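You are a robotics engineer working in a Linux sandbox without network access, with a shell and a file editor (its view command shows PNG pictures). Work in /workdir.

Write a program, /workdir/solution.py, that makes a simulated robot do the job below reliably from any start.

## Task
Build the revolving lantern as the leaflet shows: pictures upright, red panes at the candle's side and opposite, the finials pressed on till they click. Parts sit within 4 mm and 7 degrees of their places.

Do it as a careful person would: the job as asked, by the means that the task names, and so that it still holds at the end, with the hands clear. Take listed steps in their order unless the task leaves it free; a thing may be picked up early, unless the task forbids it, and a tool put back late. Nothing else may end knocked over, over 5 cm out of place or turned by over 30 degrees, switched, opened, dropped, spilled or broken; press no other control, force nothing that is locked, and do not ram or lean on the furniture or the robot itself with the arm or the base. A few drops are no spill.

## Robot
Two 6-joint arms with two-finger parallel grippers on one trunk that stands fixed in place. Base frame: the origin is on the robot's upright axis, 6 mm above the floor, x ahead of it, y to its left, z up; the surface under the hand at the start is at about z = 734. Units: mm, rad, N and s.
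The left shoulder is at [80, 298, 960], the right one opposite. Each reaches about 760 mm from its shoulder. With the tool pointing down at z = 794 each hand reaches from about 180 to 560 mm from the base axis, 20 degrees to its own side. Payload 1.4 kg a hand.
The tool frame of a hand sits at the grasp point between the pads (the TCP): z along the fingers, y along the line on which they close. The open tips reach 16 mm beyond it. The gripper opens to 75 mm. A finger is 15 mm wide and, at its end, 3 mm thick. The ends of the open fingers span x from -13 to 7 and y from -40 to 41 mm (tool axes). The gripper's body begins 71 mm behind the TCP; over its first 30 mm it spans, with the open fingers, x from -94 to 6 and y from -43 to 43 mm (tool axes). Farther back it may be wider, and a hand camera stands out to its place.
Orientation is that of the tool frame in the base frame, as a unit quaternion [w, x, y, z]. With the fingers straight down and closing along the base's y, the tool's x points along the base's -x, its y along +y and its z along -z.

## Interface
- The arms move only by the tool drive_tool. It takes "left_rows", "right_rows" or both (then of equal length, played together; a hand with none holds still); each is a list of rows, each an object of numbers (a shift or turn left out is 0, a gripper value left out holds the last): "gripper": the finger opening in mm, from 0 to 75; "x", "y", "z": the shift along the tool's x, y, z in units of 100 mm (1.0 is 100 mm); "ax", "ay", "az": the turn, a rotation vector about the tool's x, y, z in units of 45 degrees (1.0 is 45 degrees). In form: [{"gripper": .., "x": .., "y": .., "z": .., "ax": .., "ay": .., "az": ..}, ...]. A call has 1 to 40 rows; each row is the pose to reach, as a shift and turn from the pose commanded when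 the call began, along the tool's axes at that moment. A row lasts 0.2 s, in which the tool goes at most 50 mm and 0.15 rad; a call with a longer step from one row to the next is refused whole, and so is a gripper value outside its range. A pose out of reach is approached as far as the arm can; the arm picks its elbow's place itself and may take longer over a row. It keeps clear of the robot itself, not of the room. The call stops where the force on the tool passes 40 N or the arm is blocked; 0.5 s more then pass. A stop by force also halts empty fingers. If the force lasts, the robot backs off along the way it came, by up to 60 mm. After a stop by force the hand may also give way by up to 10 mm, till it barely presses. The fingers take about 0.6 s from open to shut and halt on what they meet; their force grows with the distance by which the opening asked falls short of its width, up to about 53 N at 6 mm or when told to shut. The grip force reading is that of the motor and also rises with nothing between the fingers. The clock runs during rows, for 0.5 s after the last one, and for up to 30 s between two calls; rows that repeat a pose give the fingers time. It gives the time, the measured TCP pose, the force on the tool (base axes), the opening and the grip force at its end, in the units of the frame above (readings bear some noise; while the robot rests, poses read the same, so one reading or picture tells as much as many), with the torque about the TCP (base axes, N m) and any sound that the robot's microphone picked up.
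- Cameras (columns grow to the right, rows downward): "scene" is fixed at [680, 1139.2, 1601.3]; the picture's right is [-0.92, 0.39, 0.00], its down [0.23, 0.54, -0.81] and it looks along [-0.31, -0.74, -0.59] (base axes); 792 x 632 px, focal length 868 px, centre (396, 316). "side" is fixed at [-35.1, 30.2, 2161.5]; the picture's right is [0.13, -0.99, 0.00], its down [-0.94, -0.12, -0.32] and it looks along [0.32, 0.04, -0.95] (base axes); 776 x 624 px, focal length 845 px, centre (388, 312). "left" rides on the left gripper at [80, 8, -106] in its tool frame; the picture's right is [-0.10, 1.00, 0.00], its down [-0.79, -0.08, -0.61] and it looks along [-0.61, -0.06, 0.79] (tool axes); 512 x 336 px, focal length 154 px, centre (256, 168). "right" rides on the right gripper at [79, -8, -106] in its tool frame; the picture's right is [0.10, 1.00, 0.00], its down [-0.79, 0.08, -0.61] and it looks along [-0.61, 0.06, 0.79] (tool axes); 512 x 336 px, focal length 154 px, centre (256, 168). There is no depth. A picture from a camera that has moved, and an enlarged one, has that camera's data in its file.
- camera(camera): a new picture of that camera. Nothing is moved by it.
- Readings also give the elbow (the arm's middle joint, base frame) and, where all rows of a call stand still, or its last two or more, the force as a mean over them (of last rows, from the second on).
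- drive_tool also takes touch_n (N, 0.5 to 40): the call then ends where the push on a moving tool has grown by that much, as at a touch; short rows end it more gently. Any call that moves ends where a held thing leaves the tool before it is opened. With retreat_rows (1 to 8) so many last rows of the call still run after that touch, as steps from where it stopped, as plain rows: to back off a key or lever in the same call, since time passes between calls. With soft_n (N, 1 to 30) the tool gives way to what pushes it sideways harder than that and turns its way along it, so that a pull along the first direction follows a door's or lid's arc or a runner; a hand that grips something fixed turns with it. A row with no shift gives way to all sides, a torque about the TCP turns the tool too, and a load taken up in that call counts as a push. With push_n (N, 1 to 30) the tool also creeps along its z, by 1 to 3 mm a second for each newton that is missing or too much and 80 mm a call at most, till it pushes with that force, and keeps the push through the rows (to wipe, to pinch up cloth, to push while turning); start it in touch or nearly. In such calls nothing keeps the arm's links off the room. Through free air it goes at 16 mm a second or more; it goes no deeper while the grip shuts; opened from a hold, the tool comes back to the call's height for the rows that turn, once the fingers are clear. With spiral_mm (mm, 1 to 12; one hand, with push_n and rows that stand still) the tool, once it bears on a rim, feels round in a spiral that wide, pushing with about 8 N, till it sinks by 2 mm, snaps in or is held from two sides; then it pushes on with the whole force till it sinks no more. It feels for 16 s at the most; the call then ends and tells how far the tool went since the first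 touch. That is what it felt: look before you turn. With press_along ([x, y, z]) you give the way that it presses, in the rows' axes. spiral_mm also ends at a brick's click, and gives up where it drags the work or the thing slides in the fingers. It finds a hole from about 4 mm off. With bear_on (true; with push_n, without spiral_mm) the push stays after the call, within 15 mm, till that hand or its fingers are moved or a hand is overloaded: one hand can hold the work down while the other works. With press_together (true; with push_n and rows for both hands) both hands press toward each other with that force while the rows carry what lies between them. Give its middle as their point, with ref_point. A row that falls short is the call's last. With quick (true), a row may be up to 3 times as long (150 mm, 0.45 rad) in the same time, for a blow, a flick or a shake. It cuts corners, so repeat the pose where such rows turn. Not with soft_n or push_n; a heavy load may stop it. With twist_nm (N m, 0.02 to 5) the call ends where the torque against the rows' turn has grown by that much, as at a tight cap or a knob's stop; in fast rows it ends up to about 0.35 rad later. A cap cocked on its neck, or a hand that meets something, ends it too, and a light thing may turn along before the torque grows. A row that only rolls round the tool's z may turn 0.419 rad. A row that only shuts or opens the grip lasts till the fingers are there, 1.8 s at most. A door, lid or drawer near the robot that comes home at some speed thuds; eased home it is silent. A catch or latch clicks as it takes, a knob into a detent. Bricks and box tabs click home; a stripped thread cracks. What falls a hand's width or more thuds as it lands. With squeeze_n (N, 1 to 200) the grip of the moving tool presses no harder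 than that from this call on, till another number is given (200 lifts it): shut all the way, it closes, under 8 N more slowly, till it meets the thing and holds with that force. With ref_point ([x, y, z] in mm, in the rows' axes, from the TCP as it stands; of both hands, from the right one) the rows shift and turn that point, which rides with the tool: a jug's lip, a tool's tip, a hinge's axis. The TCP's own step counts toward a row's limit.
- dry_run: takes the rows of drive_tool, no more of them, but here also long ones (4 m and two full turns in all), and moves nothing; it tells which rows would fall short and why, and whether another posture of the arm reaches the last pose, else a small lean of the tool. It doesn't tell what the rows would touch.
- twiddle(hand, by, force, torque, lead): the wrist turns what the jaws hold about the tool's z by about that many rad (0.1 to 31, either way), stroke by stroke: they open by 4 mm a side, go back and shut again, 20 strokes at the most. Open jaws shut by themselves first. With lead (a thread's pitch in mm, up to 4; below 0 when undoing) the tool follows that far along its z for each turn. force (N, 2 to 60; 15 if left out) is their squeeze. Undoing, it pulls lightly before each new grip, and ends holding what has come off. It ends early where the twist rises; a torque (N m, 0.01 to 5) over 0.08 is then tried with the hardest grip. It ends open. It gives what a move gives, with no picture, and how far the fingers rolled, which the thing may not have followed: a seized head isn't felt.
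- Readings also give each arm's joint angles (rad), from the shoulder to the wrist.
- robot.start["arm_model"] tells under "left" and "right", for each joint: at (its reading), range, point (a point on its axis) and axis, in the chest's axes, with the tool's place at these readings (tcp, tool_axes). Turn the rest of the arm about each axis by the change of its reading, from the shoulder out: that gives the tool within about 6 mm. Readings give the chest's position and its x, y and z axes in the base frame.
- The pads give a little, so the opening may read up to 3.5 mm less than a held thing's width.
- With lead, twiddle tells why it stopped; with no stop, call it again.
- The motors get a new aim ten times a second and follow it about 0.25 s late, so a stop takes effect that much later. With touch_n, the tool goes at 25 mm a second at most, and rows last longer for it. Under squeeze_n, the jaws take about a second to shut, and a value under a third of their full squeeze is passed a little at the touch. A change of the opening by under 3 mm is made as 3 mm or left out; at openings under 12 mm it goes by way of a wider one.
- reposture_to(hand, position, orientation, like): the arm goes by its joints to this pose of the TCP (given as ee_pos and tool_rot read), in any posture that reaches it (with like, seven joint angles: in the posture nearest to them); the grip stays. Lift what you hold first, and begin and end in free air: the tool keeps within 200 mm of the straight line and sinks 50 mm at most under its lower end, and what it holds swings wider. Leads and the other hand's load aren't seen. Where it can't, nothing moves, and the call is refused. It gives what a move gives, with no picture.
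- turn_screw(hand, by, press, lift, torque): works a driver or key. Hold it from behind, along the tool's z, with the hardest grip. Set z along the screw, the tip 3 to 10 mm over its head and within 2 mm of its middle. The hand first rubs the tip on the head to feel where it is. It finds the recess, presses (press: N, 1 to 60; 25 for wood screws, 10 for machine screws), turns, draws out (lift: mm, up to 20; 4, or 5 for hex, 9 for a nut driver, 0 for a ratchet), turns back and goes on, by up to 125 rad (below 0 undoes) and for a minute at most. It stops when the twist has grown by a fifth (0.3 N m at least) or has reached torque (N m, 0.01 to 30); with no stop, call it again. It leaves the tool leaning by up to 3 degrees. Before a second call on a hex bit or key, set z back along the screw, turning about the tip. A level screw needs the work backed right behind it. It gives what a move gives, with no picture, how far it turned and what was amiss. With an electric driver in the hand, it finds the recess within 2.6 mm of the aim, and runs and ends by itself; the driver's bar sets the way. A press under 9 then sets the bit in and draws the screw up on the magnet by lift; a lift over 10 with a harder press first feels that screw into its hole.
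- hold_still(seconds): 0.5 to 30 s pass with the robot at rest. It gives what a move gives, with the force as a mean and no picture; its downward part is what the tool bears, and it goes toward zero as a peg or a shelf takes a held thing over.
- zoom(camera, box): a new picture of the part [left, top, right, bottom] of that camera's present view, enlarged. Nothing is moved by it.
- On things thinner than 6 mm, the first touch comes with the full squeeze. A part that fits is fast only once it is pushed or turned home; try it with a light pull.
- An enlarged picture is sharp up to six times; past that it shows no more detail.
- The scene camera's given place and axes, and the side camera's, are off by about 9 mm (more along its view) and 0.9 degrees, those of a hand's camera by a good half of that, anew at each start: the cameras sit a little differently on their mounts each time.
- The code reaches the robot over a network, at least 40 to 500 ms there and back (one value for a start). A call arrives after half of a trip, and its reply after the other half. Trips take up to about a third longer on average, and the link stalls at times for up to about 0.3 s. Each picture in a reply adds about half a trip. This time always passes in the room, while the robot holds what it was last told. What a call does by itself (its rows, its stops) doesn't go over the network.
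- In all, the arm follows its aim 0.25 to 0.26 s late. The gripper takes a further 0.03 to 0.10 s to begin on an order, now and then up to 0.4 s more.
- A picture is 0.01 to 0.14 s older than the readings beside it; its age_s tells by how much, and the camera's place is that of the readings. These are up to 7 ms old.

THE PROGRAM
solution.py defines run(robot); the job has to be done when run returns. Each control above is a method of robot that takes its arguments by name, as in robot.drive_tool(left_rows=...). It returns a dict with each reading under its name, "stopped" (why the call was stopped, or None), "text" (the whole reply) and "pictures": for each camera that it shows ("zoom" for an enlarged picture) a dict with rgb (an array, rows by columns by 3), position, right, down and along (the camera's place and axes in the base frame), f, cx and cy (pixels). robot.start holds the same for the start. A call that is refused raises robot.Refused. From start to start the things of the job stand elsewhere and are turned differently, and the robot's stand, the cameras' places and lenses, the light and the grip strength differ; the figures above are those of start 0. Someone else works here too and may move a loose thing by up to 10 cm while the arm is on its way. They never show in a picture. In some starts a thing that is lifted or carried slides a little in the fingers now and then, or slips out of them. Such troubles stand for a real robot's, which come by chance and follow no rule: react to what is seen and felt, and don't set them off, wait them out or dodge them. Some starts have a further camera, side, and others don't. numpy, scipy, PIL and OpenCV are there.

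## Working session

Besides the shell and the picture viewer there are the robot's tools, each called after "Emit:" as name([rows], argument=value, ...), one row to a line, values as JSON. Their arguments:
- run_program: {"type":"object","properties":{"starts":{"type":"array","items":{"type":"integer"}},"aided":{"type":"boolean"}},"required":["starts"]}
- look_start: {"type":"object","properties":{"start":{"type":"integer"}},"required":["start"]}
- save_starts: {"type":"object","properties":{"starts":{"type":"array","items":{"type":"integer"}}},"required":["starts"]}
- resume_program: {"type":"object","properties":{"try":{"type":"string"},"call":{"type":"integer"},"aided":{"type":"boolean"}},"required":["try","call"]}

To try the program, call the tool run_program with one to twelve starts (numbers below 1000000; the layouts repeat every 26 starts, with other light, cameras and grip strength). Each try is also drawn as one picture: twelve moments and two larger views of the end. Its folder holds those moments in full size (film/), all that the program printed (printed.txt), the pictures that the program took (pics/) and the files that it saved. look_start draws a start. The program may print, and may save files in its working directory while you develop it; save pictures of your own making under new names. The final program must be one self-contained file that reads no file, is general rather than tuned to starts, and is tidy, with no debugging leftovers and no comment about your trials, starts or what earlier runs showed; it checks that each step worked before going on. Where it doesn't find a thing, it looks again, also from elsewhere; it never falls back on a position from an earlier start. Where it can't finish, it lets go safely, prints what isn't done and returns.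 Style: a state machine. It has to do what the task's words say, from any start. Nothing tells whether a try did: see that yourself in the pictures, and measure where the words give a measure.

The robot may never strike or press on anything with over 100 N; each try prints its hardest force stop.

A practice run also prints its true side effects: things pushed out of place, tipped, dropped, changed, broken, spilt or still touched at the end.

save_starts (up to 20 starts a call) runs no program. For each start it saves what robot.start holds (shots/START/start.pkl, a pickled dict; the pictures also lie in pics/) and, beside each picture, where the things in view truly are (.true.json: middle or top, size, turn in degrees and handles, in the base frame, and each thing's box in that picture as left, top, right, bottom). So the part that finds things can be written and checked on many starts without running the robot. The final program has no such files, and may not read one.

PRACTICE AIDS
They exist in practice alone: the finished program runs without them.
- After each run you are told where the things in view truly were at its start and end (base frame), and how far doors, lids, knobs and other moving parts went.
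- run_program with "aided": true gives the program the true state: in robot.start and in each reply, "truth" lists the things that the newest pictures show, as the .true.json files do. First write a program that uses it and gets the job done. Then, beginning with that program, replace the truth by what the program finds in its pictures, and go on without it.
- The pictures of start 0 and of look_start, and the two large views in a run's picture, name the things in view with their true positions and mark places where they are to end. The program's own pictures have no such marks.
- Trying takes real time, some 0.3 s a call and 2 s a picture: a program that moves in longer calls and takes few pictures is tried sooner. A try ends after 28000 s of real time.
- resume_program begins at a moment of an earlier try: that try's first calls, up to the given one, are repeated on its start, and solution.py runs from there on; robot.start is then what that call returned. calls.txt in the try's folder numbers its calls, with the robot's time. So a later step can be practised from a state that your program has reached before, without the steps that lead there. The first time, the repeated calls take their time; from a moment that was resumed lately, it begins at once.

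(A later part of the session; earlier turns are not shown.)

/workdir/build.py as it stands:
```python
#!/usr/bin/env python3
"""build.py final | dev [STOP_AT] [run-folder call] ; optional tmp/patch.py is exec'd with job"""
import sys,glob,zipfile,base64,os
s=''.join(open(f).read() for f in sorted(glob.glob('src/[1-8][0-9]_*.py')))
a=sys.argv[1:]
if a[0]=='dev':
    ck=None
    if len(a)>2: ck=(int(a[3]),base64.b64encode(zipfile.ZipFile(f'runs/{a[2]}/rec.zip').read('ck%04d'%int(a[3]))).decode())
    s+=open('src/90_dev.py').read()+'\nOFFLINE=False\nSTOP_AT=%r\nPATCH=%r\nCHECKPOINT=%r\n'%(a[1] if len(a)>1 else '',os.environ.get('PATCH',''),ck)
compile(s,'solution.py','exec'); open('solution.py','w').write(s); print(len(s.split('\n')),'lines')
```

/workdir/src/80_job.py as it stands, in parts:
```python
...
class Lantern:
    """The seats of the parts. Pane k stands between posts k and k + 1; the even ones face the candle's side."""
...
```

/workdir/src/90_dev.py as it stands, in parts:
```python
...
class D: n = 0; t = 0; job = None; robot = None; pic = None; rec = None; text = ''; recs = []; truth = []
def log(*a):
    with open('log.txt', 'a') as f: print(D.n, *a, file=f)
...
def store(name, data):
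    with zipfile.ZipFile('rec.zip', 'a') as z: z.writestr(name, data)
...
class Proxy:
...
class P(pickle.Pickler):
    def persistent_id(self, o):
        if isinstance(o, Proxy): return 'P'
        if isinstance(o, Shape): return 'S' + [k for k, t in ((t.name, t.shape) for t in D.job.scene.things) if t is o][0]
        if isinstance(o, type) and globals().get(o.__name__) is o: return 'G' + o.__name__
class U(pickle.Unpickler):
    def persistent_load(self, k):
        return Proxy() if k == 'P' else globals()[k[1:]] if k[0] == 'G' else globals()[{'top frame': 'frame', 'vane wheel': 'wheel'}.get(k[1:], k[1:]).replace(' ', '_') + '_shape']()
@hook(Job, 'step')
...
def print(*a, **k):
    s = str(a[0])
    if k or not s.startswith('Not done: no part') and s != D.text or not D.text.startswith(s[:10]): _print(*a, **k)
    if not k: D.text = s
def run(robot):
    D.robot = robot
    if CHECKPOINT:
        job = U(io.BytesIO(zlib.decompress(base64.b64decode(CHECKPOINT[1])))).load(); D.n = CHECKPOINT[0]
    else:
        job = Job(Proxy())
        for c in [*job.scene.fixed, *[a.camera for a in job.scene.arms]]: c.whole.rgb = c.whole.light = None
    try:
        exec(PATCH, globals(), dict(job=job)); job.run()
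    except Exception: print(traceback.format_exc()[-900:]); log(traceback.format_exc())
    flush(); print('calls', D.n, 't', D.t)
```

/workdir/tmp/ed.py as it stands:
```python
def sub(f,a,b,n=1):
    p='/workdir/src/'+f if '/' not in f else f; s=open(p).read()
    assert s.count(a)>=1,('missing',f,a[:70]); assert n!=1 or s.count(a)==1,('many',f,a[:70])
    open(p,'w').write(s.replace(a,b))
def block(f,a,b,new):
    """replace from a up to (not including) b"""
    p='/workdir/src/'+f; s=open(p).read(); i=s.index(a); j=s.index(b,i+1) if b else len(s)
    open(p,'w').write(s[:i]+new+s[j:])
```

Emit:
run_program(starts=[1,2,3,7,9,13,16,20], aided=true)

```text
start 1: the program ran to its end; ended at 48 s after 17 calls; force stops 0; side effects: none; picture: runs/017_start1/film.png
truly, at the start (base frame, mm): lantern base middle [332.0, 230.0, 755.0], turned -74.0 degrees; lantern post middle [615.0, 119.0, 834.0], turned -80.0 degrees; lantern post middle [625.0, 65.0, 834.0], turned -80.0 degrees; lantern post middle [635.0, 11.0, 834.0], turned -80.0 degrees; lantern post middle [645.0, -43.0, 834.0], turned -80.0 degrees; lantern pane middle [432.0, 440.0, 814.0], turned -65.0 degrees; lantern pane middle [465.0, 455.0, 814.0], turned -65.0 degrees; lantern pane middle [501.0, 471.0, 814.0], turned -65.0 degrees; lantern pane middle [534.0, 487.0, 814.0], turned -65.0 degrees; battery candle middle [514.0, -150.0, 768.0], turned -170.0 degrees; spindle middle [606.0, 173.0, 822.0], turned -80.0 degrees; vane wheel middle [494.0, 21.0, 778.0], turned 73.0 degrees; top frame middle [295.0, 412.0, 750.0], turned 22.0 degrees; finial middle [348.0, 90.0, 755.0], turned -53.0 degrees; finial middle [326.0, 20.0, 755.0], turned -126.0 degrees; finial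 middle [424.0, -22.0, 755.0], turned 99.0 degrees
truly, at the end (base frame, mm): lantern base middle [332.0, 230.0, 755.0], turned -74.0 degrees; lantern post middle [615.0, 119.0, 834.0], turned -80.0 degrees; lantern post middle [625.0, 65.0, 834.0], turned -80.0 degrees; lantern post middle [635.0, 11.0, 834.0], turned -80.0 degrees; lantern post middle [645.0, -43.0, 834.0], turned -80.0 degrees; lantern pane middle [432.0, 440.0, 814.0], turned -65.0 degrees; lantern pane middle [465.0, 455.0, 814.0], turned -65.0 degrees; lantern pane middle [501.0, 471.0, 814.0], turned -65.0 degrees; lantern pane middle [534.0, 487.0, 814.0], turned -65.0 degrees; battery candle middle [514.0, -150.0, 768.0], turned -170.0 degrees; spindle middle [606.0, 173.0, 822.0], turned -80.0 degrees; vane wheel middle [494.0, 21.0, 778.0], turned 73.0 degrees; top frame middle [295.0, 412.0, 750.0], turned 22.0 degrees; finial middle [348.0, 90.0, 755.0], turned -53.0 degrees; finial middle [326.0, 20.0, 755.0], turned -126.0 degrees; finial middle [424.0, -22.0, 755.0], turned 99.0 degrees
Traceback (most recent call last):
  File "solution.py", line 2637, in run
    exec(PATCH, globals(), dict(job=job)); job.run()
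                                           ~~~~~~~^^
  File "solution.py", line 2054, in run
    self.step()
    ~~~~~~~~~^^
  File "solution.py", line 2542, in new
    def new(self, *a, **k): return f(old, self, *a, **k)
                                   ~^^^^^^^^^^^^^^^^^^^^
  File "solution.py", line 2558, in _
    b = io.BytesIO(); P(b).dump(job); store('ck%04d' % D.n, zlib.compress(b.getvalue()))
                      ~~~~~~~~~^^^^^
_pickle.PicklingError: Can't pickle <function Lantern.on_part at 0x7f1b891ef060>: import of module '<run_path>' failed

calls 17 t 9.5

start 2: the program ran to its end; ended at 46 s after 17 calls; force stops 0; side effects: none; picture: runs/017_start2/film.png
truly, at the start (base frame, mm): lantern base middle [358.0, 146.0, 758.0], turned -75.0 degrees; lantern post middle [551.0, -5.0, 836.0], turned -76.0 degrees; lantern post middle [564.0, -58.0, 836.0], turned -76.0 degrees; lantern post middle [578.0, -112.0, 836.0], turned -76.0 degrees; lantern post middle [591.0, -165.0, 836.0], turned -76.0 degrees; lantern pane middle [432.0, 412.0, 817.0], turned -83.0 degrees; lantern pane middle [468.0, 416.0, 817.0], turned -83.0 degrees; lantern pane middle [507.0, 421.0, 817.0], turned -83.0 degrees; lantern pane middle [543.0, 425.0, 817.0], turned -83.0 degrees; battery candle middle [371.0, -137.0, 771.0], turned -134.0 degrees; spindle middle [538.0, 48.0, 824.0], turned -76.0 degrees; vane wheel middle [461.0, -226.0, 781.0], turned -83.0 degrees; top frame middle [326.0, 338.0, 753.0], turned -177.0 degrees; finial middle [248.0, 15.0, 757.0], turned 72.0 degrees; finial middle [331.0, 7.0, 757.0], turned 107.0 degrees; finial middle [328.0, -93.0, 757.0], turned -5.0 degrees
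truly, at the end (base frame, mm): lantern base middle [358.0, 146.0, 758.0], turned -75.0 degrees; lantern post middle [551.0, -5.0, 836.0], turned -76.0 degrees; lantern post middle [564.0, -58.0, 836.0], turned -76.0 degrees; lantern post middle [578.0, -112.0, 836.0], turned -76.0 degrees; lantern post middle [591.0, -165.0, 836.0], turned -76.0 degrees; lantern pane middle [432.0, 412.0, 817.0], turned -83.0 degrees; lantern pane middle [468.0, 416.0, 817.0], turned -83.0 degrees; lantern pane middle [507.0, 421.0, 817.0], turned -83.0 degrees; lantern pane middle [543.0, 425.0, 817.0], turned -83.0 degrees; battery candle middle [371.0, -137.0, 771.0], turned -134.0 degrees; spindle middle [538.0, 48.0, 824.0], turned -76.0 degrees; vane wheel middle [461.0, -226.0, 781.0], turned -83.0 degrees; top frame middle [326.0, 338.0, 753.0], turned -177.0 degrees; finial middle [248.0, 15.0, 757.0], turned 72.0 degrees; finial middle [331.0, 7.0, 757.0], turned 107.0 degrees; finial middle [328.0, -93.0, 757.0], turned -5.0 degrees
Traceback (most recent call last):
  File "solution.py", line 2637, in run
    exec(PATCH, globals(), dict(job=job)); job.run()
                                           ~~~~~~~^^
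  File "solution.py", line 2054, in run
    self.step()
    ~~~~~~~~~^^
  File "solution.py", line 2542, in new
    def new(self, *a, **k): return f(old, self, *a, **k)
                                   ~^^^^^^^^^^^^^^^^^^^^
  File "solution.py", line 2558, in _
    b = io.BytesIO(); P(b).dump(job); store('ck%04d' % D.n, zlib.compress(b.getvalue()))
                      ~~~~~~~~~^^^^^
_pickle.PicklingError: Can't pickle <function Lantern.on_part at 0x7f3d258ff060>: import of module '<run_path>' failed

calls 17 t 9.2

start 3: the program ran to its end; ended at 41 s after 17 calls; force stops 0; side effects: none; picture: runs/017_start3/film.png
truly, at the start (base frame, mm): lantern base middle [462.0, 169.0, 745.0], turned -80.0 degrees; lantern post middle [519.0, -121.0, 824.0], turned -94.0 degrees; lantern post middle [515.0, -176.0, 824.0], turned -94.0 degrees; lantern post middle [511.0, -231.0, 824.0], turned -94.0 degrees; lantern post middle [507.0, -286.0, 824.0], turned -94.0 degrees; lantern pane middle [580.0, 408.0, 804.0], turned -118.0 degrees; lantern pane middle [611.0, 390.0, 804.0], turned -118.0 degrees; lantern pane middle [646.0, 372.0, 804.0], turned -118.0 degrees; lantern pane middle [678.0, 355.0, 804.0], turned -118.0 degrees; battery candle middle [426.0, -249.0, 758.0], turned 135.0 degrees; spindle middle [523.0, -66.0, 812.0], turned -94.0 degrees; vane wheel middle [430.0, 1.0, 768.0], turned -157.0 degrees; top frame middle [424.0, 422.0, 740.0], turned -30.0 degrees; finial middle [273.0, 3.0, 744.0], turned 167.0 degrees; finial middle [261.0, -108.0, 744.0], turned 166.0 degrees; finial middle [313.0, -115.0, 744.0], turned 42.0 degrees
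truly, at the end (base frame, mm): lantern base middle [462.0, 169.0, 745.0], turned -80.0 degrees; lantern post middle [519.0, -121.0, 824.0], turned -94.0 degrees; lantern post middle [515.0, -176.0, 824.0], turned -94.0 degrees; lantern post middle [511.0, -231.0, 824.0], turned -94.0 degrees; lantern post middle [507.0, -286.0, 824.0], turned -94.0 degrees; lantern pane middle [580.0, 408.0, 804.0], turned -118.0 degrees; lantern pane middle [611.0, 390.0, 804.0], turned -118.0 degrees; lantern pane middle [646.0, 372.0, 804.0], turned -118.0 degrees; lantern pane middle [678.0, 355.0, 804.0], turned -118.0 degrees; battery candle middle [426.0, -249.0, 758.0], turned 135.0 degrees; spindle middle [523.0, -66.0, 812.0], turned -94.0 degrees; vane wheel middle [430.0, 1.0, 768.0], turned -157.0 degrees; top frame middle [424.0, 422.0, 740.0], turned -30.0 degrees; finial middle [273.0, 3.0, 744.0], turned 167.0 degrees; finial middle [261.0, -108.0, 744.0], turned 166.0 degrees; finial middle [313.0, -115.0, 744.0], turned 42.0 degrees
Traceback (most recent call last):
  File "solution.py", line 2637, in run
    exec(PATCH, globals(), dict(job=job)); job.run()
                                           ~~~~~~~^^
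  File "solution.py", line 2054, in run
    self.step()
    ~~~~~~~~~^^
  File "solution.py", line 2542, in new
    def new(self, *a, **k): return f(old, self, *a, **k)
                                   ~^^^^^^^^^^^^^^^^^^^^
  File "solution.py", line 2558, in _
    b = io.BytesIO(); P(b).dump(job); store('ck%04d' % D.n, zlib.compress(b.getvalue()))
                      ~~~~~~~~~^^^^^
_pickle.PicklingError: Can't pickle <function Lantern.on_part at 0x7f21eeb03060>: import of module '<run_path>' failed

calls 17 t 8.7

start 7: the program ran to its end; ended at 43 s after 17 calls; force stops 0; side effects: none; picture: runs/017_start7/film.png
truly, at the start (base frame, mm): lantern base middle [539.0, 237.0, 753.0], turned 38.0 degrees; lantern post middle [620.0, 49.0, 832.0], turned -77.0 degrees; lantern post middle [633.0, -4.0, 832.0], turned -77.0 degrees; lantern post middle [645.0, -58.0, 832.0], turned -77.0 degrees; lantern post middle [658.0, -111.0, 832.0], turned -77.0 degrees; lantern pane middle [418.0, 443.0, 812.0], turned -74.0 degrees; lantern pane middle [453.0, 453.0, 812.0], turned -74.0 degrees; lantern pane middle [491.0, 464.0, 812.0], turned -74.0 degrees; lantern pane middle [525.0, 474.0, 812.0], turned -74.0 degrees; battery candle middle [572.0, -271.0, 766.0], turned -166.0 degrees; spindle middle [607.0, 103.0, 820.0], turned -77.0 degrees; vane wheel middle [341.0, 137.0, 776.0], turned 124.0 degrees; top frame middle [330.0, 296.0, 748.0], turned -166.0 degrees; finial middle [344.0, 33.0, 753.0], turned -47.0 degrees; finial middle [454.0, -95.0, 753.0], turned -127.0 degrees; finial middle [514.0, -203.0, 753.0], turned 119.0 degrees
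truly, at the end (base frame, mm): lantern base middle [539.0, 237.0, 753.0], turned 38.0 degrees; lantern post middle [620.0, 49.0, 832.0], turned -77.0 degrees; lantern post middle [633.0, -4.0, 832.0], turned -77.0 degrees; lantern post middle [645.0, -58.0, 832.0], turned -77.0 degrees; lantern post middle [658.0, -111.0, 832.0], turned -77.0 degrees; lantern pane middle [418.0, 443.0, 812.0], turned -74.0 degrees; lantern pane middle [453.0, 453.0, 812.0], turned -74.0 degrees; lantern pane middle [491.0, 464.0, 812.0], turned -74.0 degrees; lantern pane middle [525.0, 474.0, 812.0], turned -74.0 degrees; battery candle middle [572.0, -271.0, 766.0], turned -166.0 degrees; spindle middle [607.0, 103.0, 820.0], turned -77.0 degrees; vane wheel middle [341.0, 137.0, 776.0], turned 124.0 degrees; top frame middle [330.0, 296.0, 748.0], turned -166.0 degrees; finial middle [344.0, 33.0, 753.0], turned -47.0 degrees; finial middle [454.0, -95.0, 753.0], turned -127.0 degrees; finial middle [514.0, -203.0, 753.0], turned 119.0 degrees
Traceback (most recent call last):
  File "solution.py", line 2637, in run
    exec(PATCH, globals(), dict(job=job)); job.run()
                                           ~~~~~~~^^
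  File "solution.py", line 2054, in run
    self.step()
    ~~~~~~~~~^^
  File "solution.py", line 2542, in new
    def new(self, *a, **k): return f(old, self, *a, **k)
                                   ~^^^^^^^^^^^^^^^^^^^^
  File "solution.py", line 2558, in _
    b = io.BytesIO(); P(b).dump(job); store('ck%04d' % D.n, zlib.compress(b.getvalue()))
                      ~~~~~~~~~^^^^^
_pickle.PicklingError: Can't pickle <function Lantern.on_part at 0x7f55e2cff060>: import of module '<run_path>' failed

calls 17 t 9.6

start 9: the program ran to its end; ended at 41 s after 17 calls; force stops 0; side effects: none; picture: runs/017_start9/film.png
truly, at the start (base frame, mm): lantern base middle [443.0, 178.0, 749.0], turned -96.0 degrees; lantern post middle [543.0, -37.0, 827.0], turned -80.0 degrees; lantern post middle [553.0, -91.0, 827.0], turned -80.0 degrees; lantern post middle [562.0, -145.0, 827.0], turned -80.0 degrees; lantern post middle [571.0, -199.0, 827.0], turned -80.0 degrees; lantern pane middle [394.0, 485.0, 808.0], turned -72.0 degrees; lantern pane middle [428.0, 497.0, 808.0], turned -72.0 degrees; lantern pane middle [466.0, 509.0, 808.0], turned -72.0 degrees; lantern pane middle [500.0, 520.0, 808.0], turned -72.0 degrees; battery candle middle [455.0, -80.0, 762.0], turned -41.0 degrees; spindle middle [534.0, 18.0, 815.0], turned -80.0 degrees; vane wheel middle [662.0, -99.0, 772.0], turned 159.0 degrees; top frame middle [286.0, 378.0, 744.0], turned 94.0 degrees; finial middle [336.0, -17.0, 752.0], turned -102.0 degrees; finial middle [374.0, -2.0, 748.0], turned -98.0 degrees; finial middle [383.0, -107.0, 748.0], turned -14.0 degrees
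truly, at the end (base frame, mm): lantern base middle [443.0, 178.0, 749.0], turned -96.0 degrees; lantern post middle [543.0, -37.0, 827.0], turned -80.0 degrees; lantern post middle [553.0, -91.0, 827.0], turned -80.0 degrees; lantern post middle [562.0, -145.0, 827.0], turned -80.0 degrees; lantern post middle [571.0, -199.0, 827.0], turned -80.0 degrees; lantern pane middle [394.0, 485.0, 808.0], turned -72.0 degrees; lantern pane middle [428.0, 497.0, 808.0], turned -72.0 degrees; lantern pane middle [466.0, 509.0, 808.0], turned -72.0 degrees; lantern pane middle [500.0, 520.0, 808.0], turned -72.0 degrees; battery candle middle [455.0, -80.0, 762.0], turned -41.0 degrees; spindle middle [534.0, 18.0, 815.0], turned -80.0 degrees; vane wheel middle [662.0, -99.0, 772.0], turned 159.0 degrees; top frame middle [286.0, 378.0, 744.0], turned 94.0 degrees; finial middle [336.0, -17.0, 752.0], turned -102.0 degrees; finial middle [374.0, -2.0, 748.0], turned -98.0 degrees; finial middle [383.0, -107.0, 748.0], turned -14.0 degrees
Traceback (most recent call last):
  File "solution.py", line 2637, in run
    exec(PATCH, globals(), dict(job=job)); job.run()
                                           ~~~~~~~^^
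  File "solution.py", line 2054, in run
    self.step()
    ~~~~~~~~~^^
  File "solution.py", line 2542, in new
    def new(self, *a, **k): return f(old, self, *a, **k)
                                   ~^^^^^^^^^^^^^^^^^^^^
  File "solution.py", line 2558, in _
    b = io.BytesIO(); P(b).dump(job); store('ck%04d' % D.n, zlib.compress(b.getvalue()))
                      ~~~~~~~~~^^^^^
_pickle.PicklingError: Can't pickle <function Lantern.on_part at 0x7f3d132cf060>: import of module '<run_path>' failed

calls 17 t 8.9

start 13: the program ran to its end; ended at 40 s after 17 calls; force stops 0; side effects: none; picture: runs/017_start13/film.png
truly, at the start (base frame, mm): lantern base middle [319.0, 102.0, 754.0], turned -87.0 degrees; lantern post middle [503.0, -70.0, 832.0], turned -97.0 degrees; lantern post middle [496.0, -125.0, 832.0], turned -97.0 degrees; lantern post middle [490.0, -180.0, 832.0], turned -97.0 degrees; lantern post middle [483.0, -234.0, 832.0], turned -97.0 degrees; lantern pane middle [505.0, 373.0, 813.0], turned -101.0 degrees; lantern pane middle [540.0, 366.0, 813.0], turned -101.0 degrees; lantern pane middle [579.0, 358.0, 813.0], turned -101.0 degrees; lantern pane middle [615.0, 351.0, 813.0], turned -101.0 degrees; battery candle middle [394.0, -239.0, 767.0], turned -46.0 degrees; spindle middle [509.0, -16.0, 820.0], turned -97.0 degrees; vane wheel middle [703.0, -218.0, 777.0], turned -75.0 degrees; top frame middle [384.0, 427.0, 749.0], turned 93.0 degrees; finial middle [366.0, -115.0, 753.0], turned 37.0 degrees; finial middle [305.0, -115.0, 753.0], turned -144.0 degrees; finial middle [376.0, -162.0, 753.0], turned -164.0 degrees
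truly, at the end (base frame, mm): lantern base middle [319.0, 102.0, 754.0], turned -87.0 degrees; lantern post middle [503.0, -70.0, 832.0], turned -97.0 degrees; lantern post middle [496.0, -125.0, 832.0], turned -97.0 degrees; lantern post middle [490.0, -180.0, 832.0], turned -97.0 degrees; lantern post middle [483.0, -234.0, 832.0], turned -97.0 degrees; lantern pane middle [505.0, 373.0, 813.0], turned -101.0 degrees; lantern pane middle [540.0, 366.0, 813.0], turned -101.0 degrees; lantern pane middle [579.0, 358.0, 813.0], turned -101.0 degrees; lantern pane middle [615.0, 351.0, 813.0], turned -101.0 degrees; battery candle middle [394.0, -239.0, 767.0], turned -46.0 degrees; spindle middle [509.0, -16.0, 820.0], turned -97.0 degrees; vane wheel middle [703.0, -218.0, 777.0], turned -75.0 degrees; top frame middle [384.0, 427.0, 749.0], turned 93.0 degrees; finial middle [366.0, -115.0, 753.0], turned 37.0 degrees; finial middle [305.0, -115.0, 753.0], turned -144.0 degrees; finial middle [376.0, -162.0, 753.0], turned -164.0 degrees
Traceback (most recent call last):
  File "solution.py", line 2637, in run
    exec(PATCH, globals(), dict(job=job)); job.run()
                                           ~~~~~~~^^
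  File "solution.py", line 2054, in run
    self.step()
    ~~~~~~~~~^^
  File "solution.py", line 2542, in new
    def new(self, *a, **k): return f(old, self, *a, **k)
                                   ~^^^^^^^^^^^^^^^^^^^^
  File "solution.py", line 2558, in _
    b = io.BytesIO(); P(b).dump(job); store('ck%04d' % D.n, zlib.compress(b.getvalue()))
                      ~~~~~~~~~^^^^^
_pickle.PicklingError: Can't pickle <function Lantern.on_part at 0x7ff2fdecb060>: import of module '<run_path>' failed

calls 17 t 8.4

start 16: the program ran to its end; ended at 38 s after 17 calls; force stops 0; side effects: none; picture: runs/017_start16/film.png
truly, at the start (base frame, mm): lantern base middle [364.0, 109.0, 751.0], turned 172.0 degrees; lantern post middle [450.0, -159.0, 830.0], turned -69.0 degrees; lantern post middle [470.0, -210.0, 830.0], turned -69.0 degrees; lantern post middle [489.0, -261.0, 830.0], turned -69.0 degrees; lantern post middle [509.0, -313.0, 830.0], turned -69.0 degrees; lantern pane middle [431.0, 403.0, 810.0], turned -97.0 degrees; lantern pane middle [466.0, 399.0, 810.0], turned -97.0 degrees; lantern pane middle [506.0, 394.0, 810.0], turned -97.0 degrees; lantern pane middle [542.0, 390.0, 810.0], turned -97.0 degrees; battery candle middle [383.0, -332.0, 764.0], turned -178.0 degrees; spindle middle [430.0, -107.0, 818.0], turned -69.0 degrees; vane wheel middle [544.0, 69.0, 774.0], turned -9.0 degrees; top frame middle [294.0, 369.0, 746.0], turned 9.0 degrees; finial middle [351.0, -79.0, 751.0], turned -73.0 degrees; finial middle [256.0, -180.0, 751.0], turned 157.0 degrees; finial middle [266.0, -101.0, 751.0], turned 120.0 degrees
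truly, at the end (base frame, mm): lantern base middle [364.0, 109.0, 751.0], turned 172.0 degrees; lantern post middle [450.0, -159.0, 830.0], turned -69.0 degrees; lantern post middle [470.0, -210.0, 830.0], turned -69.0 degrees; lantern post middle [489.0, -261.0, 830.0], turned -69.0 degrees; lantern post middle [509.0, -313.0, 830.0], turned -69.0 degrees; lantern pane middle [431.0, 403.0, 810.0], turned -97.0 degrees; lantern pane middle [466.0, 399.0, 810.0], turned -97.0 degrees; lantern pane middle [506.0, 394.0, 810.0], turned -97.0 degrees; lantern pane middle [542.0, 390.0, 810.0], turned -97.0 degrees; battery candle middle [383.0, -332.0, 764.0], turned -178.0 degrees; spindle middle [430.0, -107.0, 818.0], turned -69.0 degrees; vane wheel middle [544.0, 69.0, 774.0], turned -9.0 degrees; top frame middle [294.0, 369.0, 746.0], turned 9.0 degrees; finial middle [351.0, -79.0, 751.0], turned -73.0 degrees; finial middle [256.0, -180.0, 751.0], turned 157.0 degrees; finial middle [266.0, -101.0, 751.0], turned 120.0 degrees
Traceback (most recent call last):
  File "solution.py", line 2637, in run
    exec(PATCH, globals(), dict(job=job)); job.run()
                                           ~~~~~~~^^
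  File "solution.py", line 2054, in run
    self.step()
    ~~~~~~~~~^^
  File "solution.py", line 2542, in new
    def new(self, *a, **k): return f(old, self, *a, **k)
                                   ~^^^^^^^^^^^^^^^^^^^^
  File "solution.py", line 2558, in _
    b = io.BytesIO(); P(b).dump(job); store('ck%04d' % D.n, zlib.compress(b.getvalue()))
                      ~~~~~~~~~^^^^^
_pickle.PicklingError: Can't pickle <function Lantern.on_part at 0x7f5eb8cc3060>: import of module '<run_path>' failed

calls 17 t 8.4

start 20: the program ran to its end; ended at 46 s after 17 calls; force stops 0; side effects: none; picture: runs/017_start20/film.png
truly, at the start (base frame, mm): lantern base middle [421.0, 71.0, 752.0], turned 85.0 degrees; lantern post middle [494.0, -150.0, 831.0], turned -94.0 degrees; lantern post middle [490.0, -205.0, 831.0], turned -94.0 degrees; lantern post middle [487.0, -260.0, 831.0], turned -94.0 degrees; lantern post middle [483.0, -315.0, 831.0], turned -94.0 degrees; lantern pane middle [585.0, 418.0, 811.0], turned -100.0 degrees; lantern pane middle [620.0, 412.0, 811.0], turned -100.0 degrees; lantern pane middle [659.0, 405.0, 811.0], turned -100.0 degrees; lantern pane middle [695.0, 398.0, 811.0], turned -100.0 degrees; battery candle middle [393.0, -298.0, 765.0], turned 65.0 degrees; spindle middle [497.0, -95.0, 819.0], turned -94.0 degrees; vane wheel middle [283.0, 173.0, 775.0], turned 114.0 degrees; top frame middle [399.0, 338.0, 747.0], turned -10.0 degrees; finial middle [253.0, -4.0, 752.0], turned 83.0 degrees; finial middle [396.0, -54.0, 752.0], turned 131.0 degrees; finial middle [305.0, -105.0, 752.0], turned 81.0 degrees
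truly, at the end (base frame, mm): lantern base middle [421.0, 71.0, 752.0], turned 85.0 degrees; lantern post middle [494.0, -150.0, 831.0], turned -94.0 degrees; lantern post middle [490.0, -205.0, 831.0], turned -94.0 degrees; lantern post middle [487.0, -260.0, 831.0], turned -94.0 degrees; lantern post middle [483.0, -315.0, 831.0], turned -94.0 degrees; lantern pane middle [585.0, 418.0, 811.0], turned -100.0 degrees; lantern pane middle [620.0, 412.0, 811.0], turned -100.0 degrees; lantern pane middle [659.0, 405.0, 811.0], turned -100.0 degrees; lantern pane middle [695.0, 398.0, 811.0], turned -100.0 degrees; battery candle middle [393.0, -298.0, 765.0], turned 65.0 degrees; spindle middle [497.0, -95.0, 819.0], turned -94.0 degrees; vane wheel middle [283.0, 173.0, 775.0], turned 114.0 degrees; top frame middle [399.0, 338.0, 747.0], turned -10.0 degrees; finial middle [253.0, -4.0, 752.0], turned 83.0 degrees; finial middle [396.0, -54.0, 752.0], turned 131.0 degrees; finial middle [305.0, -105.0, 752.0], turned 81.0 degrees
Traceback (most recent call last):
  File "solution.py", line 2637, in run
    exec(PATCH, globals(), dict(job=job)); job.run()
                                           ~~~~~~~^^
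  File "solution.py", line 2054, in run
    self.step()
    ~~~~~~~~~^^
  File "solution.py", line 2542, in new
    def new(self, *a, **k): return f(old, self, *a, **k)
                                   ~^^^^^^^^^^^^^^^^^^^^
  File "solution.py", line 2558, in _
    b = io.BytesIO(); P(b).dump(job); store('ck%04d' % D.n, zlib.compress(b.getvalue()))
                      ~~~~~~~~~^^^^^
_pickle.PicklingError: Can't pickle <function Lantern.on_part at 0x7f792133f060>: import of module '<run_path>' failed

calls 17 t 9.6
```

```bash
cd /workdir && python3 - <<'E'
import sys; sys.path+=['tmp']
from ed import *
sub('90_dev.py',"        if isinstance(o, Proxy): return 'P'\n","        if isinstance(o, Proxy): return 'P'\n        if o is Lantern.on_part: return 'L'\n")
sub('90_dev.py',"        return Proxy() if k == 'P' else","        return Proxy() if k == 'P' else Lantern.on_part if k == 'L' else")
sub('90_dev.py',"        b = io.BytesIO(); P(b).dump(job); store('ck%04d' % D.n, zlib.compress(b.getvalue()))","        try: b = io.BytesIO(); P(b).dump(job); store('ck%04d' % D.n, zlib.compress(b.getvalue()))\n        except Exception as e: log('NOCK', e)")
sub('90_dev.py',"print(traceback.format_exc()[-900:])","print(traceback.format_exc()[-200:])")
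E
./build.py dev
```

```text
2647 lines
```

Emit:
run_program(starts=[1,2,3,7,9,13,16,20], aided=true)

```text
start 1: the program ran to its end; ended at 2090 s after 931 calls; force stops 0; side effects: none; picture: runs/018_start1/film.png
truly, at the start (base frame, mm): lantern base middle [332.0, 230.0, 755.0], turned -74.0 degrees; lantern post middle [615.0, 119.0, 834.0], turned -80.0 degrees; lantern post middle [625.0, 65.0, 834.0], turned -80.0 degrees; lantern post middle [635.0, 11.0, 834.0], turned -80.0 degrees; lantern post middle [645.0, -43.0, 834.0], turned -80.0 degrees; lantern pane middle [432.0, 440.0, 814.0], turned -65.0 degrees; lantern pane middle [465.0, 455.0, 814.0], turned -65.0 degrees; lantern pane middle [501.0, 471.0, 814.0], turned -65.0 degrees; lantern pane middle [534.0, 487.0, 814.0], turned -65.0 degrees; battery candle middle [514.0, -150.0, 768.0], turned -170.0 degrees; spindle middle [606.0, 173.0, 822.0], turned -80.0 degrees; vane wheel middle [494.0, 21.0, 778.0], turned 73.0 degrees; top frame middle [295.0, 412.0, 750.0], turned 22.0 degrees; finial middle [348.0, 90.0, 755.0], turned -53.0 degrees; finial middle [326.0, 20.0, 755.0], turned -126.0 degrees; finial middle [424.0, -22.0, 755.0], turned 99.0 degrees
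truly, at the end (base frame, mm): lantern base middle [351.0, -4.0, 755.0], turned -91.0 degrees; lantern post middle [455.0, -185.0, 754.0], turned -157.0 degrees; lantern post middle [295.0, -59.0, 832.0], turned 180.0 degrees; lantern post middle [296.0, 53.0, 832.0], turned 180.0 degrees; lantern post middle [408.0, 51.0, 832.0], turned -91.0 degrees; lantern pane middle [394.0, -10.0, 825.0], turned -90.0 degrees; lantern pane middle [356.0, -62.0, 826.0], turned -7.0 degrees; lantern pane middle [352.0, 53.0, 826.0], turned -1.0 degrees; battery candle middle [321.0, -3.0, 773.0], turned -125.0 degrees; spindle middle [352.0, -4.0, 820.0], turned -120.0 degrees; vane wheel middle [351.0, -4.0, 846.0], turned 78.0 degrees; top frame middle [352.0, -5.0, 895.0], turned -91.0 degrees; finial middle [408.0, 51.0, 914.0], turned 52.0 degrees; finial middle [472.0, 305.0, 755.0], turned 79.0 degrees; finial middle [499.0, 216.0, 755.0], turned -11.0 degrees; finial middle [406.0, -57.0, 913.0], turned 75.0 degrees
PICK: stopped in row 7 (left hand): the held thing left the tool; the commanded pose is now the measured one
PRESS_FINIAL: the finial on peg 1 does not click
PRESS_FINIAL: the base is not where it was
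SEARCH: not found: base
Not done: no part sits at socket 1.
Not done: the finial on peg 1 has not clicked.
calls 931 t 2089.7

start 2: the program ran to its end; ended at 621 s after 356 calls; force stops 0; side effects: none; picture: runs/018_start2/film.png
truly, at the start (base frame, mm): lantern base middle [358.0, 146.0, 758.0], turned -75.0 degrees; lantern post middle [551.0, -5.0, 836.0], turned -76.0 degrees; lantern post middle [564.0, -58.0, 836.0], turned -76.0 degrees; lantern post middle [578.0, -112.0, 836.0], turned -76.0 degrees; lantern post middle [591.0, -165.0, 836.0], turned -76.0 degrees; lantern pane middle [432.0, 412.0, 817.0], turned -83.0 degrees; lantern pane middle [468.0, 416.0, 817.0], turned -83.0 degrees; lantern pane middle [507.0, 421.0, 817.0], turned -83.0 degrees; lantern pane middle [543.0, 425.0, 817.0], turned -83.0 degrees; battery candle middle [371.0, -137.0, 771.0], turned -134.0 degrees; spindle middle [538.0, 48.0, 824.0], turned -76.0 degrees; vane wheel middle [461.0, -226.0, 781.0], turned -83.0 degrees; top frame middle [326.0, 338.0, 753.0], turned -177.0 degrees; finial middle [248.0, 15.0, 757.0], turned 72.0 degrees; finial middle [331.0, 7.0, 757.0], turned 107.0 degrees; finial middle [328.0, -93.0, 757.0], turned -5.0 degrees
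truly, at the end (base frame, mm): lantern base middle [359.0, 21.0, 758.0], turned -90.0 degrees; lantern post middle [550.0, -5.0, 836.0], turned -76.0 degrees; lantern post middle [563.0, -59.0, 836.0], turned -76.0 degrees; lantern post middle [303.0, 77.0, 834.0], turned 0.0 degrees; lantern post middle [415.0, 77.0, 834.0], turned -90.0 degrees; lantern pane middle [432.0, 412.0, 817.0], turned -83.0 degrees; lantern pane middle [468.0, 416.0, 817.0], turned -83.0 degrees; lantern pane middle [507.0, 421.0, 817.0], turned -83.0 degrees; lantern pane middle [543.0, 425.0, 817.0], turned -83.0 degrees; battery candle middle [328.0, 20.0, 776.0], turned -103.0 degrees; spindle middle [359.0, 21.0, 822.0], turned -107.0 degrees; vane wheel middle [359.0, 21.0, 849.0], turned -7.0 degrees; top frame middle [326.0, 338.0, 753.0], turned -177.0 degrees; finial middle [448.0, -142.0, 757.0], turned -79.0 degrees; finial middle [534.0, 170.0, 757.0], turned -170.0 degrees; finial middle [485.0, 263.0, 757.0], turned 80.0 degrees
INSERT: the post does not go into socket 3
FIT_SPINDLE: no spindle can be brought to the centre hole
Not done: no part sits at the centre hole.
calls 356 t 620.7

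start 3: the program ran to its end; ended at 901 s after 683 calls; force stops 0; side effects: none; picture: runs/018_start3/film.png
truly, at the start (base frame, mm): lantern base middle [462.0, 169.0, 745.0], turned -80.0 degrees; lantern post middle [519.0, -121.0, 824.0], turned -94.0 degrees; lantern post middle [515.0, -176.0, 824.0], turned -94.0 degrees; lantern post middle [511.0, -231.0, 824.0], turned -94.0 degrees; lantern post middle [507.0, -286.0, 824.0], turned -94.0 degrees; lantern pane middle [580.0, 408.0, 804.0], turned -118.0 degrees; lantern pane middle [611.0, 390.0, 804.0], turned -118.0 degrees; lantern pane middle [646.0, 372.0, 804.0], turned -118.0 degrees; lantern pane middle [678.0, 355.0, 804.0], turned -118.0 degrees; battery candle middle [426.0, -249.0, 758.0], turned 135.0 degrees; spindle middle [523.0, -66.0, 812.0], turned -94.0 degrees; vane wheel middle [430.0, 1.0, 768.0], turned -157.0 degrees; top frame middle [424.0, 422.0, 740.0], turned -30.0 degrees; finial middle [273.0, 3.0, 744.0], turned 167.0 degrees; finial middle [261.0, -108.0, 744.0], turned 166.0 degrees; finial middle [313.0, -115.0, 744.0], turned 42.0 degrees
truly, at the end (base frame, mm): lantern base middle [350.0, 0.0, 745.0], turned -91.0 degrees; lantern post middle [508.0, -131.0, 824.0], turned -94.0 degrees; lantern post middle [503.0, -185.0, 824.0], turned -93.0 degrees; lantern post middle [407.0, 55.0, 822.0], turned 0.0 degrees; lantern post middle [295.0, 56.0, 822.0], turned -1.0 degrees; lantern pane middle [580.0, 408.0, 804.0], turned -118.0 degrees; lantern pane middle [611.0, 390.0, 804.0], turned -118.0 degrees; lantern pane middle [646.0, 372.0, 804.0], turned -118.0 degrees; lantern pane middle [678.0, 355.0, 804.0], turned -118.0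 degrees; battery candle middle [320.0, 1.0, 763.0], turned -179.0 degrees; spindle middle [350.0, 0.0, 810.0], turned -38.0 degrees; vane wheel middle [350.0, 0.0, 836.0], turned 175.0 degrees; top frame middle [424.0, 422.0, 740.0], turned -30.0 degrees; finial middle [294.0, -201.0, 744.0], turned 21.0 degrees; finial middle [347.0, 293.0, 744.0], turned -19.0 degrees; finial middle [367.0, -155.0, 744.0], turned -79.0 degrees
CALIBRATE: no longer in its place: finial
INSERT: the post sticks in socket 1
INSERT: the post sticks in the place it came from
INSERT: the post does not go into the place it came from
INSERT: the post sticks in the place it came from
INSERT: the post does not go into the place it came from
Not done: no part sits at socket 1.
calls 683 t 900.6

start 7: the program ran to its end; ended at 1392 s after 840 calls; force stops 0; side effects: none; picture: runs/018_start7/film.png
truly, at the start (base frame, mm): lantern base middle [539.0, 237.0, 753.0], turned 38.0 degrees; lantern post middle [620.0, 49.0, 832.0], turned -77.0 degrees; lantern post middle [633.0, -4.0, 832.0], turned -77.0 degrees; lantern post middle [645.0, -58.0, 832.0], turned -77.0 degrees; lantern post middle [658.0, -111.0, 832.0], turned -77.0 degrees; lantern pane middle [418.0, 443.0, 812.0], turned -74.0 degrees; lantern pane middle [453.0, 453.0, 812.0], turned -74.0 degrees; lantern pane middle [491.0, 464.0, 812.0], turned -74.0 degrees; lantern pane middle [525.0, 474.0, 812.0], turned -74.0 degrees; battery candle middle [572.0, -271.0, 766.0], turned -166.0 degrees; spindle middle [607.0, 103.0, 820.0], turned -77.0 degrees; vane wheel middle [341.0, 137.0, 776.0], turned 124.0 degrees; top frame middle [330.0, 296.0, 748.0], turned -166.0 degrees; finial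 middle [344.0, 33.0, 753.0], turned -47.0 degrees; finial middle [454.0, -95.0, 753.0], turned -127.0 degrees; finial middle [514.0, -203.0, 753.0], turned 119.0 degrees
truly, at the end (base frame, mm): lantern base middle [352.0, 0.0, 753.0], turned -90.0 degrees; lantern post middle [296.0, -57.0, 830.0], turned 0.0 degrees; lantern post middle [408.0, -56.0, 830.0], turned -89.0 degrees; lantern post middle [295.0, 56.0, 830.0], turned -1.0 degrees; lantern post middle [407.0, 56.0, 830.0], turned -89.0 degrees; lantern pane middle [408.0, -1.0, 824.0], turned 90.0 degrees; lantern pane middle [352.0, -57.0, 824.0], turned -179.0 degrees; lantern pane middle [296.0, -1.0, 824.0], turned 91.0 degrees; lantern pane middle [351.0, 56.0, 824.0], turned 180.0 degrees; battery candle middle [321.0, -1.0, 771.0], turned -121.0 degrees; spindle middle [351.0, 0.0, 818.0], turned 105.0 degrees; vane wheel middle [351.0, 0.0, 844.0], turned 95.0 degrees; top frame middle [352.0, 0.0, 893.0], turned 90.0 degrees; finial middle [534.0, -72.0, 753.0], turned 154.0 degrees; finial middle [408.0, -56.0, 912.0], turned 169.0 degrees; finial middle [295.0, 56.0, 912.0], turned 163.0 degrees
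CARRY: stopped in row 5 (left hand): the held thing left the tool; the commanded pose is now the measured one
PICK: no longer in its place: finial
PICK: stopped in row 7 (right hand): the held thing left the tool; the commanded pose is now the measured one
CARRY: no longer in its place: finial
RETURN_RACK: no longer in its place: finial
PICK: the finial lies otherwise than planned for
PICK: no longer in its place: finial
PICK: the pane is not where it was
FIT_POST: no post can be brought to socket 4
Not done: no part sits at socket 4.
calls 840 t 1391.5

start 9: the program ran to its end; ended at 1362 s after 754 calls; force stops 0; side effects: none; picture: runs/018_start9/film.png
truly, at the start (base frame, mm): lantern base middle [443.0, 178.0, 749.0], turned -96.0 degrees; lantern post middle [543.0, -37.0, 827.0], turned -80.0 degrees; lantern post middle [553.0, -91.0, 827.0], turned -80.0 degrees; lantern post middle [562.0, -145.0, 827.0], turned -80.0 degrees; lantern post middle [571.0, -199.0, 827.0], turned -80.0 degrees; lantern pane middle [394.0, 485.0, 808.0], turned -72.0 degrees; lantern pane middle [428.0, 497.0, 808.0], turned -72.0 degrees; lantern pane middle [466.0, 509.0, 808.0], turned -72.0 degrees; lantern pane middle [500.0, 520.0, 808.0], turned -72.0 degrees; battery candle middle [455.0, -80.0, 762.0], turned -41.0 degrees; spindle middle [534.0, 18.0, 815.0], turned -80.0 degrees; vane wheel middle [662.0, -99.0, 772.0], turned 159.0 degrees; top frame middle [286.0, 378.0, 744.0], turned 94.0 degrees; finial middle [336.0, -17.0, 752.0], turned -102.0 degrees; finial middle [374.0, -2.0, 748.0], turned -98.0 degrees; finial middle [383.0, -107.0, 748.0], turned -14.0 degrees
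truly, at the end (base frame, mm): lantern base middle [342.0, 9.0, 749.0], turned -91.0 degrees; lantern post middle [285.0, -47.0, 825.0], turned -1.0 degrees; lantern post middle [398.0, -48.0, 825.0], turned -91.0 degrees; lantern post middle [399.0, 64.0, 825.0], turned -91.0 degrees; lantern post middle [287.0, 66.0, 825.0], turned 0.0 degrees; lantern pane middle [398.0, 8.0, 820.0], turned 90.0 degrees; lantern pane middle [341.0, -47.0, 820.0], turned 180.0 degrees; lantern pane middle [286.0, 9.0, 820.0], turned 89.0 degrees; lantern pane middle [342.0, 65.0, 820.0], turned 179.0 degrees; battery candle middle [312.0, 9.0, 767.0], turned -49.0 degrees; spindle middle [343.0, 9.0, 813.0], turned -90.0 degrees; vane wheel middle [342.0, 9.0, 840.0], turned 90.0 degrees; top frame middle [342.0, 9.0, 889.0], turned -90.0 degrees; finial middle [399.0, 64.0, 907.0], turned -73.0 degrees; finial middle [477.0, 328.0, 748.0], turned 79.0 degrees; finial middle [383.0, -107.0, 748.0], turned -14.0 degrees
CARRY: no longer in its place: finial
FIT_WHEEL: no vane wheel can be brought to the spindle
CARRY: no longer in its place: finial
LET_GO: the finial does not sit right at peg 2
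FIT_POST: no post can be brought to socket 2
PRESS_FINIAL: the finial on peg 2 does not click
Not done: no part sits at socket 1.
Not done: the finial on peg 2 has not clicked.
calls 754 t 1362.2

start 13: the program ran to its end; ended at 1290 s after 744 calls; force stops 0; side effects: none; picture: runs/018_start13/film.png
truly, at the start (base frame, mm): lantern base middle [319.0, 102.0, 754.0], turned -87.0 degrees; lantern post middle [503.0, -70.0, 832.0], turned -97.0 degrees; lantern post middle [496.0, -125.0, 832.0], turned -97.0 degrees; lantern post middle [490.0, -180.0, 832.0], turned -97.0 degrees; lantern post middle [483.0, -234.0, 832.0], turned -97.0 degrees; lantern pane middle [505.0, 373.0, 813.0], turned -101.0 degrees; lantern pane middle [540.0, 366.0, 813.0], turned -101.0 degrees; lantern pane middle [579.0, 358.0, 813.0], turned -101.0 degrees; lantern pane middle [615.0, 351.0, 813.0], turned -101.0 degrees; battery candle middle [394.0, -239.0, 767.0], turned -46.0 degrees; spindle middle [509.0, -16.0, 820.0], turned -97.0 degrees; vane wheel middle [703.0, -218.0, 777.0], turned -75.0 degrees; top frame middle [384.0, 427.0, 749.0], turned 93.0 degrees; finial middle [366.0, -115.0, 753.0], turned 37.0 degrees; finial middle [305.0, -115.0, 753.0], turned -144.0 degrees; finial middle [376.0, -162.0, 753.0], turned -164.0 degrees
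truly, at the end (base frame, mm): lantern base middle [331.0, -1.0, 754.0], turned -91.0 degrees; lantern post middle [386.0, -58.0, 830.0], turned -179.0 degrees; lantern post middle [274.0, -56.0, 830.0], turned -1.0 degrees; lantern post middle [388.0, 54.0, 830.0], turned -92.0 degrees; lantern post middle [276.0, 56.0, 830.0], turned -2.0 degrees; lantern pane middle [386.0, -2.0, 825.0], turned 89.0 degrees; lantern pane middle [330.0, -58.0, 825.0], turned 179.0 degrees; lantern pane middle [276.0, 0.0, 825.0], turned 89.0 degrees; lantern pane middle [332.0, 55.0, 825.0], turned 180.0 degrees; spindle middle [331.0, -2.0, 818.0], turned -91.0 degrees; vane wheel middle [331.0, -2.0, 845.0], turned 7.0 degrees; top frame middle [331.0, -1.0, 894.0], turned 0.0 degrees; finial middle [386.0, -58.0, 912.0], turned 36.0 degrees; finial middle [349.0, 260.0, 753.0], turned 79.0 degrees; finial middle [376.0, -162.0, 753.0], turned -164.0 degrees; finial middle [301.0, -188.0, 753.0], turned -43.0 degrees
PULL_RACK: no longer in its place: finial
INSERT: peg 2 has shifted
FIT_POST: no post can be brought to socket 2
Not done: no part sits at socket 2.
calls 744 t 1289.5

start 16: the program ran to its end; ended at 253 s after 142 calls; force stops 0; side effects: none; picture: runs/018_start16/film.png
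truly, at the start (base frame, mm): lantern base middle [364.0, 109.0, 751.0], turned 172.0 degrees; lantern post middle [450.0, -159.0, 830.0], turned -69.0 degrees; lantern post middle [470.0, -210.0, 830.0], turned -69.0 degrees; lantern post middle [489.0, -261.0, 830.0], turned -69.0 degrees; lantern post middle [509.0, -313.0, 830.0], turned -69.0 degrees; lantern pane middle [431.0, 403.0, 810.0], turned -97.0 degrees; lantern pane middle [466.0, 399.0, 810.0], turned -97.0 degrees; lantern pane middle [506.0, 394.0, 810.0], turned -97.0 degrees; lantern pane middle [542.0, 390.0, 810.0], turned -97.0 degrees; battery candle middle [383.0, -332.0, 764.0], turned -178.0 degrees; spindle middle [430.0, -107.0, 818.0], turned -69.0 degrees; vane wheel middle [544.0, 69.0, 774.0], turned -9.0 degrees; top frame middle [294.0, 369.0, 746.0], turned 9.0 degrees; finial middle [351.0, -79.0, 751.0], turned -73.0 degrees; finial middle [256.0, -180.0, 751.0], turned 157.0 degrees; finial middle [266.0, -101.0, 751.0], turned 120.0 degrees
truly, at the end (base frame, mm): lantern base middle [282.0, 140.0, 751.0], turned 170.0 degrees; lantern post middle [450.0, -159.0, 830.0], turned -69.0 degrees; lantern post middle [470.0, -210.0, 830.0], turned -69.0 degrees; lantern post middle [489.0, -261.0, 830.0], turned -69.0 degrees; lantern post middle [509.0, -313.0, 830.0], turned -69.0 degrees; lantern pane middle [431.0, 403.0, 810.0], turned -97.0 degrees; lantern pane middle [466.0, 399.0, 810.0], turned -97.0 degrees; lantern pane middle [506.0, 394.0, 810.0], turned -97.0 degrees; lantern pane middle [542.0, 390.0, 810.0], turned -97.0 degrees; battery candle middle [383.0, -332.0, 764.0], turned -178.0 degrees; spindle middle [430.0, -107.0, 818.0], turned -69.0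 degrees; vane wheel middle [544.0, 69.0, 774.0], turned -9.0 degrees; top frame middle [294.0, 369.0, 746.0], turned 9.0 degrees; finial middle [351.0, -79.0, 751.0], turned -73.0 degrees; finial middle [256.0, -180.0, 751.0], turned 157.0 degrees; finial middle [266.0, -101.0, 751.0], turned 120.0 degrees
PICK: the base is not where it was
PICK: the right arm fell short of a pose
PICK: the fingers missed the base
Not done: no part sits at the candle's well.
calls 142 t 253.0

start 20: the program ran to its end; ended at 1009 s after 536 calls; force stops 0; side effects: none; picture: runs/018_start20/film.png
truly, at the start (base frame, mm): lantern base middle [421.0, 71.0, 752.0], turned 85.0 degrees; lantern post middle [494.0, -150.0, 831.0], turned -94.0 degrees; lantern post middle [490.0, -205.0, 831.0], turned -94.0 degrees; lantern post middle [487.0, -260.0, 831.0], turned -94.0 degrees; lantern post middle [483.0, -315.0, 831.0], turned -94.0 degrees; lantern pane middle [585.0, 418.0, 811.0], turned -100.0 degrees; lantern pane middle [620.0, 412.0, 811.0], turned -100.0 degrees; lantern pane middle [659.0, 405.0, 811.0], turned -100.0 degrees; lantern pane middle [695.0, 398.0, 811.0], turned -100.0 degrees; battery candle middle [393.0, -298.0, 765.0], turned 65.0 degrees; spindle middle [497.0, -95.0, 819.0], turned -94.0 degrees; vane wheel middle [283.0, 173.0, 775.0], turned 114.0 degrees; top frame middle [399.0, 338.0, 747.0], turned -10.0 degrees; finial middle [253.0, -4.0, 752.0], turned 83.0 degrees; finial middle [396.0, -54.0, 752.0], turned 131.0 degrees; finial middle [305.0, -105.0, 752.0], turned 81.0 degrees
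truly, at the end (base frame, mm): lantern base middle [361.0, 63.0, 752.0], turned -180.0 degrees; lantern post middle [306.0, 7.0, 829.0], turned 2.0 degrees; lantern post middle [297.0, 211.0, 758.0], turned 98.0 degrees; lantern post middle [418.0, 7.0, 829.0], turned -90.0 degrees; lantern post middle [417.0, 120.0, 829.0], turned 2.0 degrees; lantern pane middle [362.0, 7.0, 823.0], turned -180.0 degrees; lantern pane middle [305.0, 62.0, 823.0], turned 90.0 degrees; lantern pane middle [660.0, 404.0, 811.0], turned -100.0 degrees; lantern pane middle [696.0, 398.0, 811.0], turned -100.0 degrees; battery candle middle [362.0, 94.0, 770.0], turned 125.0 degrees; spindle middle [362.0, 64.0, 817.0], turned -28.0 degrees; vane wheel middle [361.0, 63.0, 843.0], turned 112.0 degrees; top frame middle [399.0, 338.0, 747.0], turned -10.0 degrees; finial middle [404.0, -86.0, 752.0], turned 79.0 degrees; finial middle [535.0, 308.0, 752.0], turned 11.0 degrees; finial middle [305.0, -105.0, 752.0], turned 81.0 degrees
CARRY: no longer in its place: finial
PULL_RACK: the pane rack is not where it was drawn to
PICK: a pose is out of the left arm's reach
PULL_RACK: the pane rack is not where it was drawn to
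PICK: a pose is out of the left arm's reach
INSERT: the pane sticks in side 4
FIT_CANDLE: no candle can be brought to the candle's well
Not done: no part sits at the candle's well.
calls 536 t 1008.7
```

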